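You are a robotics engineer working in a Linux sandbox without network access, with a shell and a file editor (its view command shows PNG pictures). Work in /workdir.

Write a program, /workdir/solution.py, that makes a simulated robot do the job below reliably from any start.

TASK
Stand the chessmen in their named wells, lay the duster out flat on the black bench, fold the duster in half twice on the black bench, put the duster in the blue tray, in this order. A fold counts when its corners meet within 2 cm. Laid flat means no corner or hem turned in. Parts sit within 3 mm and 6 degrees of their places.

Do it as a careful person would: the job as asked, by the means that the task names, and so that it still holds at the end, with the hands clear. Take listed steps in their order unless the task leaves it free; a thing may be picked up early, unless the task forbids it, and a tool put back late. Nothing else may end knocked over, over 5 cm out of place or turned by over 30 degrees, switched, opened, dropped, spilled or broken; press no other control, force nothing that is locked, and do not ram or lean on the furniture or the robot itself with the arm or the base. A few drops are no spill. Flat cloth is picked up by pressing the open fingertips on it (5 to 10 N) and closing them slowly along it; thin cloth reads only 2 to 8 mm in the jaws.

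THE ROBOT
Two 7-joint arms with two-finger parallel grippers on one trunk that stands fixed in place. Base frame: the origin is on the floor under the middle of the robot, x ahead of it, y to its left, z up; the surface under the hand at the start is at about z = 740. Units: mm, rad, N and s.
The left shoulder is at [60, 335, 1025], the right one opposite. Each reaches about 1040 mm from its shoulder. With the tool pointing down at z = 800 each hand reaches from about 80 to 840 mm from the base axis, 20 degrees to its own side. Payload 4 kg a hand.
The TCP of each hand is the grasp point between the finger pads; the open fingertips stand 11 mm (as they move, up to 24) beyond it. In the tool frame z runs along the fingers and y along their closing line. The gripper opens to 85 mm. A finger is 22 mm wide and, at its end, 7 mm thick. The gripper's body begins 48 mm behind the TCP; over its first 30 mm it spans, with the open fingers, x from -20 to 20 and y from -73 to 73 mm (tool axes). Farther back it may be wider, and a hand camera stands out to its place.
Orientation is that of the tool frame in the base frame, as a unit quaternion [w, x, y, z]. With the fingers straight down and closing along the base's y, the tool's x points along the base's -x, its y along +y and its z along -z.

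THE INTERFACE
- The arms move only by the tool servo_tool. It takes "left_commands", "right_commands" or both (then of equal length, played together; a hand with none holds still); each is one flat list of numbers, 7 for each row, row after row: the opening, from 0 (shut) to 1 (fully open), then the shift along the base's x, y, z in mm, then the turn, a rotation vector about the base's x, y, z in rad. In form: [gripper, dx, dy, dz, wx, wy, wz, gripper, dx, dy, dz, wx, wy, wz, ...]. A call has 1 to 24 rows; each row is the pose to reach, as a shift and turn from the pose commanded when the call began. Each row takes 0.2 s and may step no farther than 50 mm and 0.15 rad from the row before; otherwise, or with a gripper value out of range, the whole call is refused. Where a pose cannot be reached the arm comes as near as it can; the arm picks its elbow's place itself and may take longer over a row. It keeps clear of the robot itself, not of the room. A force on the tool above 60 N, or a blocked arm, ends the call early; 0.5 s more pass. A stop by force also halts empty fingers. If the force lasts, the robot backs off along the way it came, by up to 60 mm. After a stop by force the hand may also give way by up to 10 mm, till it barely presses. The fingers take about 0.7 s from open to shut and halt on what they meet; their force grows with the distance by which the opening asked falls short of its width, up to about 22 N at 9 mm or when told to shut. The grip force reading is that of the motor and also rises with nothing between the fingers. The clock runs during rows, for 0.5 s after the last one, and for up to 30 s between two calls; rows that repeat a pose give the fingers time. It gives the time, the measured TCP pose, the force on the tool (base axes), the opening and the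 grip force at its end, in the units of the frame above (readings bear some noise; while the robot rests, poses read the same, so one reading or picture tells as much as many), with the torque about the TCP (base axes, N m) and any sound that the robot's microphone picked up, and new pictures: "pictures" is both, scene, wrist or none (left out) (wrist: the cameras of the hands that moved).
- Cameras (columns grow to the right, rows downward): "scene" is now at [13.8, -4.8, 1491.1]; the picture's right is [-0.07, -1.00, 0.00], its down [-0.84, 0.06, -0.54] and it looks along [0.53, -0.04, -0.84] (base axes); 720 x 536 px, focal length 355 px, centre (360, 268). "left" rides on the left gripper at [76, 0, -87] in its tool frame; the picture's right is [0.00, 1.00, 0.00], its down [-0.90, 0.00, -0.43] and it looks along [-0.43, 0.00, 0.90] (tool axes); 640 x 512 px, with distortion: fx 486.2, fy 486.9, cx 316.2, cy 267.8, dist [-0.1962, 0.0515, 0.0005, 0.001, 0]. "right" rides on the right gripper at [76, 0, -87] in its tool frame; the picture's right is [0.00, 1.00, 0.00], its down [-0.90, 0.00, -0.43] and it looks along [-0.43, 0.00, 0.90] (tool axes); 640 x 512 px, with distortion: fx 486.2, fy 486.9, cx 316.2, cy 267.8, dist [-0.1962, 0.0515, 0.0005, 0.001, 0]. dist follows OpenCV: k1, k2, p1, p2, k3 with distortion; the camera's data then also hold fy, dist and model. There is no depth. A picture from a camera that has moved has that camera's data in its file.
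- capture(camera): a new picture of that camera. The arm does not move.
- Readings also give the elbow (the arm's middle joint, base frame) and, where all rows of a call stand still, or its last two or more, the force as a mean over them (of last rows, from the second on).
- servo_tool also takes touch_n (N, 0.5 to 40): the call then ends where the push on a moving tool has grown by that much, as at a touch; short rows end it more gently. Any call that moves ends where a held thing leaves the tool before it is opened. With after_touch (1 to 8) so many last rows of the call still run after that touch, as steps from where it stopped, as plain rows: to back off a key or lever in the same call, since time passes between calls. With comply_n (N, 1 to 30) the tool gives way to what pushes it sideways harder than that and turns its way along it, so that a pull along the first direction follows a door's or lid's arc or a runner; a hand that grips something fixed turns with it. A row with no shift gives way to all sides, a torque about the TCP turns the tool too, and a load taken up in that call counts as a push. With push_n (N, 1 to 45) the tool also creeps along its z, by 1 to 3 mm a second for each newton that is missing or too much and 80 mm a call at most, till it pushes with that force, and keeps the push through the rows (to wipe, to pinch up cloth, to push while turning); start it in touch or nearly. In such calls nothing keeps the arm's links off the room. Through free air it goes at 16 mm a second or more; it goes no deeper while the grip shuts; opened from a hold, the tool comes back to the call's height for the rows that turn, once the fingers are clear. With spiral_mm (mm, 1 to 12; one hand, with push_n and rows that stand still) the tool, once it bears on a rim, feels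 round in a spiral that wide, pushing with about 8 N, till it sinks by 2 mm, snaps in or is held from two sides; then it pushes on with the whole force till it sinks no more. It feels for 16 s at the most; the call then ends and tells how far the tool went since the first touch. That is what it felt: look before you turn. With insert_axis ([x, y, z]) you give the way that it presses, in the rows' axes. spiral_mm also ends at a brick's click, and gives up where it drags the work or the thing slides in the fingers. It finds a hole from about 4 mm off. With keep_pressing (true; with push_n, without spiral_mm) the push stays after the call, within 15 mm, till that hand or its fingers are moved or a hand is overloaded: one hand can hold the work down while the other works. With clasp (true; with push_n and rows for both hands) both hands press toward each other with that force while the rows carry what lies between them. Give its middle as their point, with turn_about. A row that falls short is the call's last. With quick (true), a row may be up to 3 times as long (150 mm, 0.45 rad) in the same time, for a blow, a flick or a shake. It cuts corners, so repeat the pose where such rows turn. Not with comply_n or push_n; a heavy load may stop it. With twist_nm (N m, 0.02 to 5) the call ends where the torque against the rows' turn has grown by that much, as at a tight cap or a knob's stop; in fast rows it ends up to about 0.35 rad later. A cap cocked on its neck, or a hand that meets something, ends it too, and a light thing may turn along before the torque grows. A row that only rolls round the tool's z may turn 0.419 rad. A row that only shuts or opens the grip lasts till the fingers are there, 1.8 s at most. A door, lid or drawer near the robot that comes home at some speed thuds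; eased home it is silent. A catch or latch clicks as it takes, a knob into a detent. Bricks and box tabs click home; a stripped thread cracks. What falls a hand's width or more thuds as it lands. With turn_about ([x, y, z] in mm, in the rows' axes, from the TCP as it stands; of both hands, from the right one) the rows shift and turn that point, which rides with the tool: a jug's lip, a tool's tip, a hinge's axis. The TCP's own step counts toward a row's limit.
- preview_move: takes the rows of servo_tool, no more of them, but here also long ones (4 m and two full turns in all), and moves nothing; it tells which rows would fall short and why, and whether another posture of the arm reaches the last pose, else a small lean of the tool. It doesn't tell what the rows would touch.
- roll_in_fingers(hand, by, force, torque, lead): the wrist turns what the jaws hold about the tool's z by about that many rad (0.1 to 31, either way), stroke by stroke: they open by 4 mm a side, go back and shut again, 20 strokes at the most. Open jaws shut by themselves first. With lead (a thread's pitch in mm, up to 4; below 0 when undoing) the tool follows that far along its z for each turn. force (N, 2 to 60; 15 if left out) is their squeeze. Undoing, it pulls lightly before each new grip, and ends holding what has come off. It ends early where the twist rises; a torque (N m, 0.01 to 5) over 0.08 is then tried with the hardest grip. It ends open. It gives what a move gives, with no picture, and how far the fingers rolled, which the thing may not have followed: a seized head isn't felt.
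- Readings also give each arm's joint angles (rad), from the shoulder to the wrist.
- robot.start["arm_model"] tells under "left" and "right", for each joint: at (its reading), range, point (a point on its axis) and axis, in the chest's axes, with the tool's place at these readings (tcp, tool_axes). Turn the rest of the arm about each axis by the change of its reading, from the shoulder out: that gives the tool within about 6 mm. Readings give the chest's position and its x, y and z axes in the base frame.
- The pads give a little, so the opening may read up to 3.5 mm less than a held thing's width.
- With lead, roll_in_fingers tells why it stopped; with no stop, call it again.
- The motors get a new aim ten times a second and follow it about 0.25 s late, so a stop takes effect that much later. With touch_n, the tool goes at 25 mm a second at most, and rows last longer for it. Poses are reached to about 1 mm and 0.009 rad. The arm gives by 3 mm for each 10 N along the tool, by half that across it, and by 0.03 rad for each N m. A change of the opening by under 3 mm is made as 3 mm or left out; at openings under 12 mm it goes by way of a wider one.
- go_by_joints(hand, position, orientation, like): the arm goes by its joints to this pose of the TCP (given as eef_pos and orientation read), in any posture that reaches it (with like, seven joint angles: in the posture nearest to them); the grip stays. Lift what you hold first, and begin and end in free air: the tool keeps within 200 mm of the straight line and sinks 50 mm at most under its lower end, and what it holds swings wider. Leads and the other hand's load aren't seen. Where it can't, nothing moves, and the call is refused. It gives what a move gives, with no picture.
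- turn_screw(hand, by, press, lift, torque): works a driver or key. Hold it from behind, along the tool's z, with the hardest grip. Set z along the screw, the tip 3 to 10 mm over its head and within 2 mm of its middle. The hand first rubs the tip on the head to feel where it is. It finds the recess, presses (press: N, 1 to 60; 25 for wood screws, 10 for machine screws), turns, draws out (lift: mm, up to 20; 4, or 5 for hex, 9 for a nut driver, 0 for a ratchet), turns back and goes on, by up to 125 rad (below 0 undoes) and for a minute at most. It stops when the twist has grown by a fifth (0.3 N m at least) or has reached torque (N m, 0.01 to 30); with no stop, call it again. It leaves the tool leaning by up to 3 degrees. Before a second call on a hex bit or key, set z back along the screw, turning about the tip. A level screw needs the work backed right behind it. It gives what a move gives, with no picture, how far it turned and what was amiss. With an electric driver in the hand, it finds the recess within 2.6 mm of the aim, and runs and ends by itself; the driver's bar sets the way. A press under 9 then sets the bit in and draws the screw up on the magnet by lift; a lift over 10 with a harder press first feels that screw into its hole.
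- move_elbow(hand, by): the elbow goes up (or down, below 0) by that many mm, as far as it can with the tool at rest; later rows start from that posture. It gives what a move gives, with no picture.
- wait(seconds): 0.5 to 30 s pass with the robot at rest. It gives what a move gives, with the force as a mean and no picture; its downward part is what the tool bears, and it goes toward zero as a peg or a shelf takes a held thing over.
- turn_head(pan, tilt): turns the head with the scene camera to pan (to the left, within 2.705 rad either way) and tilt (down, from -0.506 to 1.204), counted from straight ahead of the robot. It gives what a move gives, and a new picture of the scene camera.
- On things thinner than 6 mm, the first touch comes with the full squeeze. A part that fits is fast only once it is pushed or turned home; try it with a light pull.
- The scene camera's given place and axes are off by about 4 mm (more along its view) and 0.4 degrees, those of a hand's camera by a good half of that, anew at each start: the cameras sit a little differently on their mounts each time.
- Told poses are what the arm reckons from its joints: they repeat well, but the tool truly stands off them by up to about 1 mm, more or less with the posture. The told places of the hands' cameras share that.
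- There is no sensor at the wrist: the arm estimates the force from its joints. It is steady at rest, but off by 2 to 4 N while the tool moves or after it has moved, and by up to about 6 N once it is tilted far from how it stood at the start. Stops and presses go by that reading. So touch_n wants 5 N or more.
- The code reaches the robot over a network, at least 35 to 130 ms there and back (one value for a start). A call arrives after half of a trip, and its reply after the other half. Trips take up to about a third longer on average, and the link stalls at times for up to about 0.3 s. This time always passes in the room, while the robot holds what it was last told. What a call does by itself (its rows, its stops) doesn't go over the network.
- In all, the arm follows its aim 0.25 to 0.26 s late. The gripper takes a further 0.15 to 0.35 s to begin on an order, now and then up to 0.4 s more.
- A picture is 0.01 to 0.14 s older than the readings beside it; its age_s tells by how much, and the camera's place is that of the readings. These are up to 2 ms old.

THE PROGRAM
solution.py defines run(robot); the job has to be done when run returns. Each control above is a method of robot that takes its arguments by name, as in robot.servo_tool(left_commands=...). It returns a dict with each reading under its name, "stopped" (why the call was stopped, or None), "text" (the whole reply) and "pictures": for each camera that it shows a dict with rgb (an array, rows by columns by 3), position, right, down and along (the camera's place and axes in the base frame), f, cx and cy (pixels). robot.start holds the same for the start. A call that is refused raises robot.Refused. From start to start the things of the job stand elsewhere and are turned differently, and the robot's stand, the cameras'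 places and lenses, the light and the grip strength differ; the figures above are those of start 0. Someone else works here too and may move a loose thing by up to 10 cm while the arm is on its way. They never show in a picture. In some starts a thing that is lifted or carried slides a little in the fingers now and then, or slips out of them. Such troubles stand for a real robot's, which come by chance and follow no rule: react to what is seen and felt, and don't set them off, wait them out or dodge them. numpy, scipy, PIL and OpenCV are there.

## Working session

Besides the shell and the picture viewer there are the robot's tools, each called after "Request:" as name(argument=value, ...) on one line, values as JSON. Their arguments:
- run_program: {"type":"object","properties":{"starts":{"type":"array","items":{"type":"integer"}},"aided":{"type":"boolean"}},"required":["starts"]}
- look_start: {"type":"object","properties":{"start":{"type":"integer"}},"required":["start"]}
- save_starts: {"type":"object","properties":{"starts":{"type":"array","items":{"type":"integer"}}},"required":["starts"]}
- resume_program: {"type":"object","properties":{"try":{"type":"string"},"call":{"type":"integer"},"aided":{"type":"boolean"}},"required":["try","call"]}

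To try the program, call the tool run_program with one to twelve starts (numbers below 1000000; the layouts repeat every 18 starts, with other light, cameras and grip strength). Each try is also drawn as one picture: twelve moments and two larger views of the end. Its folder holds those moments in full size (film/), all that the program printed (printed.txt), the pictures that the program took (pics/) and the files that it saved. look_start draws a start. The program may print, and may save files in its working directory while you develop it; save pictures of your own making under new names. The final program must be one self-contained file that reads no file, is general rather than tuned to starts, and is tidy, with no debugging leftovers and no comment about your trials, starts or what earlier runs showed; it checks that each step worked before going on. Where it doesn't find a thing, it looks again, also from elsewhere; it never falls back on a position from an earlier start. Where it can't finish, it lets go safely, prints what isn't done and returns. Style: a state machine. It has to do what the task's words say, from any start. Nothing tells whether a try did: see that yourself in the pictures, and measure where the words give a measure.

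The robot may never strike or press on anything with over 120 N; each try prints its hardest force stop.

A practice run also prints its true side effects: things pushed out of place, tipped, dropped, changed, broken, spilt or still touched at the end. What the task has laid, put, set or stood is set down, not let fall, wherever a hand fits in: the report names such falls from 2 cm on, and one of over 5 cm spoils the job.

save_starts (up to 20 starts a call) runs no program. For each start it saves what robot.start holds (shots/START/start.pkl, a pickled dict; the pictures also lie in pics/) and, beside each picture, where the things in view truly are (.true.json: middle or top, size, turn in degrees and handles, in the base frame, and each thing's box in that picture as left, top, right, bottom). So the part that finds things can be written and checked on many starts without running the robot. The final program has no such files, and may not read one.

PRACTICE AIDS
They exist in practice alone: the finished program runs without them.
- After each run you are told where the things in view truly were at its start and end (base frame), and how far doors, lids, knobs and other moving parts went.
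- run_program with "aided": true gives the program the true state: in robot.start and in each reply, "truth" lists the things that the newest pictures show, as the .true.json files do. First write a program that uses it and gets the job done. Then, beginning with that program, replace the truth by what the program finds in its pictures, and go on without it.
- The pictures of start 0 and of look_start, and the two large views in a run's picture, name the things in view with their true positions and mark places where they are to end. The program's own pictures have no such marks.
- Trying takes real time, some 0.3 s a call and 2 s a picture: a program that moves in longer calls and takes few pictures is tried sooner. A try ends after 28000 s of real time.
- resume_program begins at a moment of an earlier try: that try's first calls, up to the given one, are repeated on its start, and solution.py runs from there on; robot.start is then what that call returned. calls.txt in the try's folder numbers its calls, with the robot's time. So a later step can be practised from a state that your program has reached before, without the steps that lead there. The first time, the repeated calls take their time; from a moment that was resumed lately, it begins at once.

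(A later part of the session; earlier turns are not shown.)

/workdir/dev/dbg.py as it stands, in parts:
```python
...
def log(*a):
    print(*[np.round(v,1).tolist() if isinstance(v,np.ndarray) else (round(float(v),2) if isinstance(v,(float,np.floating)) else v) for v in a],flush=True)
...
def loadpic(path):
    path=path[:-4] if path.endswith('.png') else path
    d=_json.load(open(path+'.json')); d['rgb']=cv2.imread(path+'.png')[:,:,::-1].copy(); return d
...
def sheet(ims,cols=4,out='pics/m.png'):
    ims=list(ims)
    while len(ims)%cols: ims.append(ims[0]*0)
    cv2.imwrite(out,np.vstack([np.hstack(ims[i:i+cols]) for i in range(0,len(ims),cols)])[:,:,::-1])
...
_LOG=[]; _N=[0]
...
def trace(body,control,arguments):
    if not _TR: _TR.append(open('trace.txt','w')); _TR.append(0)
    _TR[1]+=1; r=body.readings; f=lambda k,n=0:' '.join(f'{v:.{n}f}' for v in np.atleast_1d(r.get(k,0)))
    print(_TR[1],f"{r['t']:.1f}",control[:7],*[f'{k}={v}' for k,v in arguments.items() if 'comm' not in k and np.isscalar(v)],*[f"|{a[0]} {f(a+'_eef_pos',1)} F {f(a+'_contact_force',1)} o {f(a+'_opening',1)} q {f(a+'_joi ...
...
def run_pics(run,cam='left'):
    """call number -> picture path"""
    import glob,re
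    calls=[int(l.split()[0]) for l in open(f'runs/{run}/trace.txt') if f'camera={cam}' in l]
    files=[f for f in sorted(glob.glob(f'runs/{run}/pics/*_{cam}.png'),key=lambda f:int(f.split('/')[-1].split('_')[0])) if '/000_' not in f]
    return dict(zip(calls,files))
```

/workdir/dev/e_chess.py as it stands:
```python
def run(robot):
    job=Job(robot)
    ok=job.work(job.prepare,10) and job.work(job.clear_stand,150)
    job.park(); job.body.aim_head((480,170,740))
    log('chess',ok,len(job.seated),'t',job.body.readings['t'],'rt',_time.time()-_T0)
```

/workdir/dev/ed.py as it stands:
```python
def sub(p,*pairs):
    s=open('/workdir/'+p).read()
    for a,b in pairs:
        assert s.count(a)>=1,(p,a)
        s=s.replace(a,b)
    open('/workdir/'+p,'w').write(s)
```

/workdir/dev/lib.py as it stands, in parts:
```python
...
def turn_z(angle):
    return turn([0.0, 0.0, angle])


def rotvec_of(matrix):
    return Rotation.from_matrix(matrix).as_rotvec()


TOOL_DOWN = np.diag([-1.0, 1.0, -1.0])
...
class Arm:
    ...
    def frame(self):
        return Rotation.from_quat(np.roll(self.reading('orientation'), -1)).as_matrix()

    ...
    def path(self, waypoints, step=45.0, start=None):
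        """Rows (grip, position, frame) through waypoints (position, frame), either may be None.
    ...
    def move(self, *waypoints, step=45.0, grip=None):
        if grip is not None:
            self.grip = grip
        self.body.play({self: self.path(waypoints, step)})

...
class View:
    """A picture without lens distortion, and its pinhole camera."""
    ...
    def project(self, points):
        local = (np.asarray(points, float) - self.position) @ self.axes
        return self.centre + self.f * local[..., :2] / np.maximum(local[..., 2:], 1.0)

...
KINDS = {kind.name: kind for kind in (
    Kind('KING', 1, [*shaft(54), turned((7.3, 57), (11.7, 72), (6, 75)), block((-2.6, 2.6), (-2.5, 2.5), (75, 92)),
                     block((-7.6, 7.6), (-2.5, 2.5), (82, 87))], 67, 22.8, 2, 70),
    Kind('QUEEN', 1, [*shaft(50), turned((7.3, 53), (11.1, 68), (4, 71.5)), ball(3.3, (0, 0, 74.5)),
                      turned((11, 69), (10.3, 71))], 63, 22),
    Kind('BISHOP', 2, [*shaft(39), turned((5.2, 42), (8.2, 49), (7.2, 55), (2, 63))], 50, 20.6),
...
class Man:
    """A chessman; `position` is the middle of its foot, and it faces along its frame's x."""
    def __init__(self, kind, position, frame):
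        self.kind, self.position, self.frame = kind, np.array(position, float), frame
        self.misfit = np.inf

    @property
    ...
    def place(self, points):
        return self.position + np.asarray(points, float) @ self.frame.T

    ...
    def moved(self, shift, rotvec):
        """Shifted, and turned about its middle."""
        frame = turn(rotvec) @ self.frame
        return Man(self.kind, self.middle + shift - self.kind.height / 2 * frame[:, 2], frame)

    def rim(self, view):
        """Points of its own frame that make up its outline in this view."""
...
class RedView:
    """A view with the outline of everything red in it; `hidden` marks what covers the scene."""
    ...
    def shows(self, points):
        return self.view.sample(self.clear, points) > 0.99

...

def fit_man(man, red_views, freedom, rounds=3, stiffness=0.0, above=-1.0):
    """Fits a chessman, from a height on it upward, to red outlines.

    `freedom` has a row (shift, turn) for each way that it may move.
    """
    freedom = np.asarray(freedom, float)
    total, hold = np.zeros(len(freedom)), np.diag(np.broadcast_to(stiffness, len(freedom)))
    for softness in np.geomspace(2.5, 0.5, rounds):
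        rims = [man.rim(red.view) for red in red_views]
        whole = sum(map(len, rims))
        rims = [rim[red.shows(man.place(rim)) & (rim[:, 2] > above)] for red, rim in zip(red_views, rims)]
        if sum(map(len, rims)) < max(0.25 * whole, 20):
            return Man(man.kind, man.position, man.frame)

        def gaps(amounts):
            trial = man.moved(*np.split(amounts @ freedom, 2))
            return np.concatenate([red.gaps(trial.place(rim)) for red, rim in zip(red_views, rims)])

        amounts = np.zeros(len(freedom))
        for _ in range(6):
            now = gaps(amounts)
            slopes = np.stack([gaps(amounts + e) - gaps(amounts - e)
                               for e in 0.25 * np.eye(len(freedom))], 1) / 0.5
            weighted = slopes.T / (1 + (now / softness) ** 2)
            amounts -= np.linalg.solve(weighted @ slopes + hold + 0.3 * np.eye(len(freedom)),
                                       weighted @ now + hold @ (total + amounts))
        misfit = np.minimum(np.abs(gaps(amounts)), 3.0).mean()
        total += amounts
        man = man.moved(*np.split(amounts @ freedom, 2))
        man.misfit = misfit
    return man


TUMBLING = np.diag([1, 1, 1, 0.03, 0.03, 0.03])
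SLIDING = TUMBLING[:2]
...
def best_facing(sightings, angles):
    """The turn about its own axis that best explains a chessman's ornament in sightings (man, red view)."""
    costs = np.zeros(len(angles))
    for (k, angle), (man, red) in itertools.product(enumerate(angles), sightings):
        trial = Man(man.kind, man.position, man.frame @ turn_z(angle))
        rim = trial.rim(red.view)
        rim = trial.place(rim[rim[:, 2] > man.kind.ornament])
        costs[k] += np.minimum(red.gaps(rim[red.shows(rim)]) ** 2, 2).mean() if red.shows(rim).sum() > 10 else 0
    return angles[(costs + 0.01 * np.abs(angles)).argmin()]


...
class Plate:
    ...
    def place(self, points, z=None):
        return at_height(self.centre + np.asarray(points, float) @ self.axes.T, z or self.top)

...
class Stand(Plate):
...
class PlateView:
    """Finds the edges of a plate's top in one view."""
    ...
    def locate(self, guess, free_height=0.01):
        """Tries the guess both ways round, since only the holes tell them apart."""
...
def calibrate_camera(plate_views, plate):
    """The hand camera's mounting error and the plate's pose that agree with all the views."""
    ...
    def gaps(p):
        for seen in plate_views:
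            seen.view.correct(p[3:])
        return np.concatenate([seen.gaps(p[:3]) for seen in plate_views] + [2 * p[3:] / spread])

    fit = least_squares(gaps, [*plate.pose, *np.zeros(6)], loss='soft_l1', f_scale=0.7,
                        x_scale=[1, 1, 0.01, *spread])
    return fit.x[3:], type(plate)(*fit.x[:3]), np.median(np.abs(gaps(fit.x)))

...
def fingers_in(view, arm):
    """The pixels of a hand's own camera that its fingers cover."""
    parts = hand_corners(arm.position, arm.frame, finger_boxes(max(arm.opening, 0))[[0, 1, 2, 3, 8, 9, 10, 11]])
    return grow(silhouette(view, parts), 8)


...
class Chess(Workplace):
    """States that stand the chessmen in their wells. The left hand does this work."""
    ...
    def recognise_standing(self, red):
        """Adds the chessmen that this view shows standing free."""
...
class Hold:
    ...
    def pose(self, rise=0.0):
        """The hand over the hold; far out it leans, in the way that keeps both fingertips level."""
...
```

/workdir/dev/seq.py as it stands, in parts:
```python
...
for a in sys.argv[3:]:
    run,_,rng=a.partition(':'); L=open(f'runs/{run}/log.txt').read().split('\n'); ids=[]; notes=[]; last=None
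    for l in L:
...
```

View /workdir/pics/m.png

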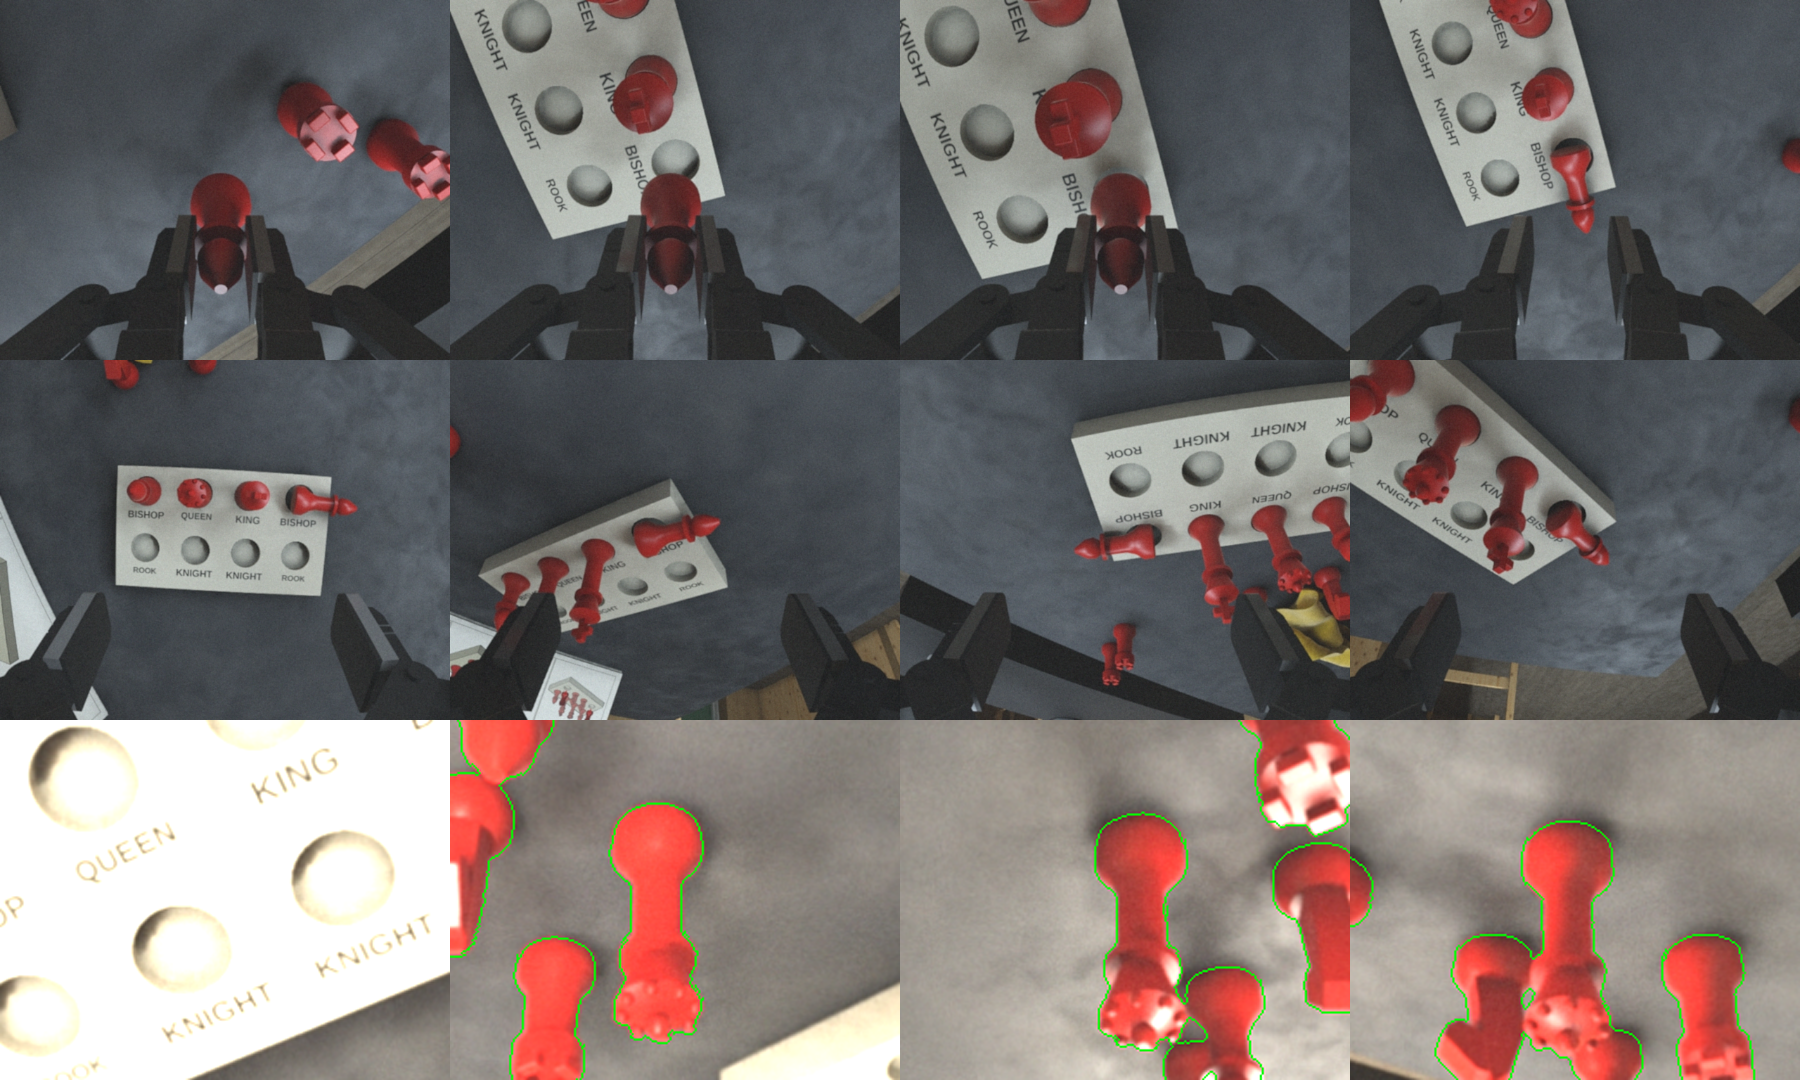

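```bash
cd /workdir && python3 - <<'E'
import sys; sys.path.insert(0,'dev')
from ed import sub
s=open('src/e_chess.py').read()
a=s.index('def fit_man('); b=s.index('TUMBLING =')
s=s[:a]+'''def fit_man(man, red_views, freedom, rounds=3, stiffness=0.0, above=-1.0):
    """Fits a chessman, from a height on it upward, to red outlines.

    `freedom` has a row (shift, turn) for each way that it may move. One more unknown is how far
    glare or shade swells the red outlines.
    """
    freedom = np.asarray(freedom, float).reshape(-1, 6)
    total, hold = np.zeros(len(freedom) + 1), np.diag([*np.broadcast_to(stiffness, len(freedom)), 15.0])
    for softness in np.geomspace(2.5, 0.5, rounds):
        rims = [man.rim(red.view) for red in red_views]
        whole = sum(map(len, rims))
        rims = [rim[red.shows(man.place(rim)) & (rim[:, 2] > above)] for red, rim in zip(red_views, rims)]
        if sum(map(len, rims)) < max(0.25 * whole, 20):
            return Man(man.kind, man.position, man.frame)

        def gaps(amounts):
            trial = man.moved(*np.split(amounts[:-1] @ freedom, 2))
            swelling = np.clip(total[-1] + amounts[-1], -0.7, 0.9)
            return np.concatenate([red.gaps(trial.place(rim)) for red, rim in zip(red_views, rims)]) + swelling

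        amounts, steps = np.zeros(len(total)), 0.25 * np.eye(len(total))
        for _ in range(6):
            now = gaps(amounts)
            slopes = np.stack([gaps(amounts + step) - gaps(amounts - step) for step in steps], 1) / 0.5
            weighted = slopes.T / (1 + (now / softness) ** 2)
            amounts -= np.linalg.solve(weighted @ slopes + hold + steps, weighted @ now + hold @ (total + amounts))
        misfit = np.minimum(np.abs(gaps(amounts)), 3.0).mean()
        total += amounts
        man = man.moved(*np.split(amounts[:-1] @ freedom, 2))
        man.misfit, man.swelling = misfit, np.clip(total[-1], -0.7, 0.9)
    return man


'''+s[b:]
open('src/e_chess.py','w').write(s)
sub('src/e_chess.py',("        self.misfit = np.inf\n","        self.misfit, self.swelling = np.inf, 0.0\n"),
("        costs[k] += np.minimum(red.gaps(rim[red.shows(rim)]) ** 2, 2).mean() if red.shows(rim).sum() > 10 else 0\n",
"        gaps = red.gaps(rim)[red.shows(rim)] + man.swelling\n        costs[k] += np.minimum(gaps ** 2, 2).sum() / max(len(gaps), 10)\n"))
sub('src/f_stand.py',('''        return np.concatenate([seen.gaps(p[:3]) for seen in plate_views] + [2 * p[3:] / spread])

    fit = least_squares(gaps, [*plate.pose, *np.zeros(6)], loss='soft_l1', f_scale=0.7,
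                        x_scale=[1, 1, 0.01, *spread])
''','''        return np.concatenate([np.arcsinh(seen.gaps(p[:3])) for seen in plate_views] + [6 * p[3:] / spread])

    fit = least_squares(gaps, [*plate.pose, *np.zeros(6)], x_scale=[1, 1, 0.01, *spread])
'''))
E
dev/build.sh; cat >> dev/dbg.py <<'E'
def run_view(run,call,cam='left',err=None):
    """view, and an arm stand-in, from a finished run"""
    import types
    pic=loadpic(run_pics(run,cam)[call]); v=View(pic,err)
    l=[l for l in open(f'runs/{run}/trace.txt') if l.split()[0]==str(call)][0].split('|')[1 if cam=='left' else 2].split()
    C=np.array([[0,1,0],[-.902,0,-.431],[-.431,0,.902]]).T
    arm=types.SimpleNamespace(position=np.array(l[1:4],float),opening=float(l[l.index('o')+1]),frame=Rotation.from_matrix(v.told[1]@C.T).as_matrix())
    return v,arm
def overlay(red,man,size=300,gain=1.):
    v=red.view; px=v.project(man.place(man.rim(v))); c=((px.min(0)+px.max(0))/2).astype(int); s=int(np.ptp(px,axis=0).max()/2+15)
    im=np.clip(v.rgb*gain,0,255).astype(np.uint8); im[~red.clear]//=2
    cut=lambda a:cv2.resize(cv2.copyMakeBorder(a,400,400,400,400,0)[c[1]+400-s:c[1]+400+s,c[0]+400-s:c[0]+400+s],(size,size),interpolation=cv2.INTER_CUBIC)
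    im=cut(im); m=cut(red.distance)<0; im[m^ndimage.binary_erosion(m)]=(0,160,255)
    for p in (px-c+s+.5)*size/2/s: cv2.circle(im,tuple(int(x) for x in p),1,(0,255,0),-1)
    return im
E
dev/build.sh; cat > dev/t.py <<'E'
import sys; sys.path.insert(0,'dev')
import lib
from lib import *
lib._LOG.append(sys.stdout)
import re
for run in ('046_start5','046_start13'):
    P=run_pics(run); L=open(f'runs/{run}/log.txt').read()
    ks=[k for k in P if k>(25 if run[-1]=='5' else 50)][:4]
    cal=[k for k in P][ (0 if run[-1]=='5' else 1):][:4]
    stand=Stand(583,339,np.radians(147)) if run[-1]=='5' else Stand(572,228,np.radians(57))
    views=[]
    for k in cal:
        v,arm=run_view(run,k); seen=PlateView(Stand,v,fingers_in(v,arm)); f=seen.locate(stand,3); views.append(seen)
    err,st,gap=calibrate_camera(views,stand); log(run,cal,err[:3],np.degrees(err[3:])*10,st.pose[:2],np.degrees(st.yaw),gap)
    if run[-1]=='5': err5=err
    else:
        job=Chess.__new__(Chess); job.loose=[]; job.seated=set(); job.spots=[]
        for k in [k for k in P if 62<=k<=68]:
            v,arm=run_view(run,k,err=err); job.recognise_standing(RedView(v,fingers_in(v,arm)))
        print([(m.kind.name,round(m.swelling,2)) for m in job.loose])
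run='046_start5'; P=run_pics(run); ims=[]
T=[l.split() for l in open(f'runs/{run}/trace.txt')]
held=[k for k in P if k<135 and 15<float(T[k-1][T[k-1].index('o')+1])<24]; print(held)
names=['KING']*4+['QUEEN']*3+['BISHOP']*6
for k,name in zip(held,names):
    v,arm=run_view(run,k,err=err5); red=RedView(v,fingers_in(v,arm)); kind=KINDS[name]
    x,y,z=arm.frame.T
    man=Man(kind,arm.position+(kind.grip_height+4.3)*z,arm.frame@TOOL_DOWN@turn_z(np.radians(-225)))
    lever=man.middle-arm.position
    freedom=[[*w,0,0,0] for w in (x,y,z)]+[[*np.cross(.02*w,lever),*.02*w] for w in (y,x)]
    still=fit_man(man,[red],freedom[:2]); out=[]
    for st in (still,still.moved(-3*x+7*z,-.1*y),still.moved(4*x-4*z,.15*y)):
        f=fit_man(st,[red],freedom,5,stiffness=[.1,10,.1,.1,10]); out+=[(f.position-still.position)@arm.frame,round(np.degrees(rotvec_of(f.frame@man.frame.T)@y),1),f.misfit]
    log(k,name,(still.position-man.position)@arm.frame,still.misfit,still.swelling,'|',*out)
    ims.append(overlay(red,still,360,1.6))
sheet(ims[1:11],5)
E
python3 dev/t.py
```

```text
046_start5 [29, 31, 33, 35] [1.0, 1.4, -3.8] [-0.8, -0.1, 0.0] [582.6, 339.6] 146.7 0.17
046_start13 [55, 57, 59, 61] [-1.1, -2.0, 1.6] [0.6, 0.0, -0.1] [572.0, 228.6] 56.67 0.19
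  fit QUEEN [405.6, 294.7, 740.0] face 0.0 axis [0.0, 0.0, 1.0] 0.31 KNIGHT 0.8
  fit ROOK [384.7, 225.8, 740.0] face -40.0 axis [0.0, 0.0, 1.0] 0.34 KNIGHT 0.8
  fit BISHOP [319.4, 226.7, 740.0] face 0.0 axis [0.0, 0.0, 1.0] 0.25 KNIGHT 0.8
  fit KNIGHT [346.8, 291.9, 740.0] face 105.15 axis [0.0, 0.0, 1.0] 0.24 ROOK 0.86
  fit ROOK [348.3, 404.6, 740.0] face -5.0 axis [0.0, 0.0, 1.0] 0.26 KNIGHT 0.84
  fit BISHOP [353.8, 357.3, 740.0] face 0.0 axis [0.0, 0.0, 1.0] 0.26 KNIGHT 0.76
[('QUEEN', np.float64(0.42)), ('ROOK', np.float64(0.53)), ('BISHOP', np.float64(0.55)), ('KNIGHT', np.float64(0.13)), ('ROOK', np.float64(0.66)), ('BISHOP', np.float64(0.59))]
[68, 70, 72, 74, 89, 91, 93, 108, 110, 112, 127, 129, 131]
68 KING [0.4, -0.1, 0.0] 0.17 0.05 | [-0.2, -0.0, -0.1] -0.8 0.1 [-1.1, -0.0, 2.0] -0.2 0.11 [0.2, -0.0, -0.7] -0.9 0.11
70 KING [-0.5, 0.1, 0.0] 0.24 -0.01 | [0.1, -0.0, -0.4] -0.6 0.21 [-2.5, -0.1, 4.4] -4.0 0.22 [2.8, 0.0, -4.9] 5.6 0.52
72 KING [-0.3, -0.1, -0.0] 0.5 -0.04 | [-1.1, -0.0, 1.6] -4.0 0.18 [-2.2, -0.0, 3.9] -3.5 0.22 [3.9, 0.1, -7.0] 6.7 0.41
74 KING [0.2, -0.0, 0.0] 0.5 -0.04 | [-1.2, -0.0, 1.6] -3.8 0.18 [-2.8, -0.0, 4.7] -5.6 0.21 [-0.7, -0.0, 0.7] -3.9 0.19
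89 QUEEN [0.1, -0.2, 0.0] 0.2 0.02 | [-0.4, 0.0, 0.3] -1.4 0.14 [-1.9, -0.0, 3.3] -2.2 0.2 [1.3, 0.0, -2.8] 1.6 0.14
91 QUEEN [0.4, 0.2, -0.0] 0.23 -0.13 | [-0.6, -0.0, 0.8] -0.6 0.19 [-2.3, -0.0, 4.1] -3.0 0.28 [-0.3, -0.0, 0.4] -0.4 0.2
93 QUEEN [0.3, -0.0, -0.0] 0.31 -0.18 | [-0.7, 0.0, 0.9] -0.9 0.27 [-2.5, 0.0, 4.8] -2.3 0.42 [-0.3, 0.0, 0.3] -0.7 0.29
108 BISHOP [0.2, -0.5, 0.0] 0.39 -0.09 | [-1.9, 0.0, 2.9] -5.8 0.17 [-3.3, -0.0, 6.1] -5.2 0.22 [0.3, 0.0, -0.9] -1.1 0.35
110 BISHOP [0.3, 0.3, 0.0] 0.29 -0.08 | [-0.9, -0.0, 1.4] -2.7 0.14 [-2.8, -0.0, 5.2] -3.7 0.18 [1.6, -0.0, -2.7] 2.7 0.32
112 BISHOP [0.7, 0.0, 0.0] 0.35 -0.06 | [-0.9, -0.0, 1.3] -2.8 0.11 [-2.2, -0.0, 4.3] -2.0 0.15 [-0.3, -0.0, 0.4] -2.5 0.13
127 BISHOP [0.4, -0.3, -0.0] 0.36 -0.08 | [-1.0, -0.0, 1.5] -3.2 0.1 [-2.5, -0.0, 4.9] -2.8 0.15 [-0.3, -0.0, 0.3] -2.3 0.17
129 BISHOP [0.8, 0.0, -0.0] 0.49 -0.17 | [-1.4, 0.0, 2.4] -2.8 0.2 [-4.0, 0.1, 7.5] -5.5 0.16 [-0.7, 0.0, 1.2] -2.4 0.21
131 BISHOP [0.6, 0.3, 0.0] 0.52 -0.22 | [-2.3, 0.0, 3.8] -5.5 0.18 [-3.7, 0.0, 7.0] -4.8 0.17 [-1.1, 0.0, 1.7] -3.8 0.26
```

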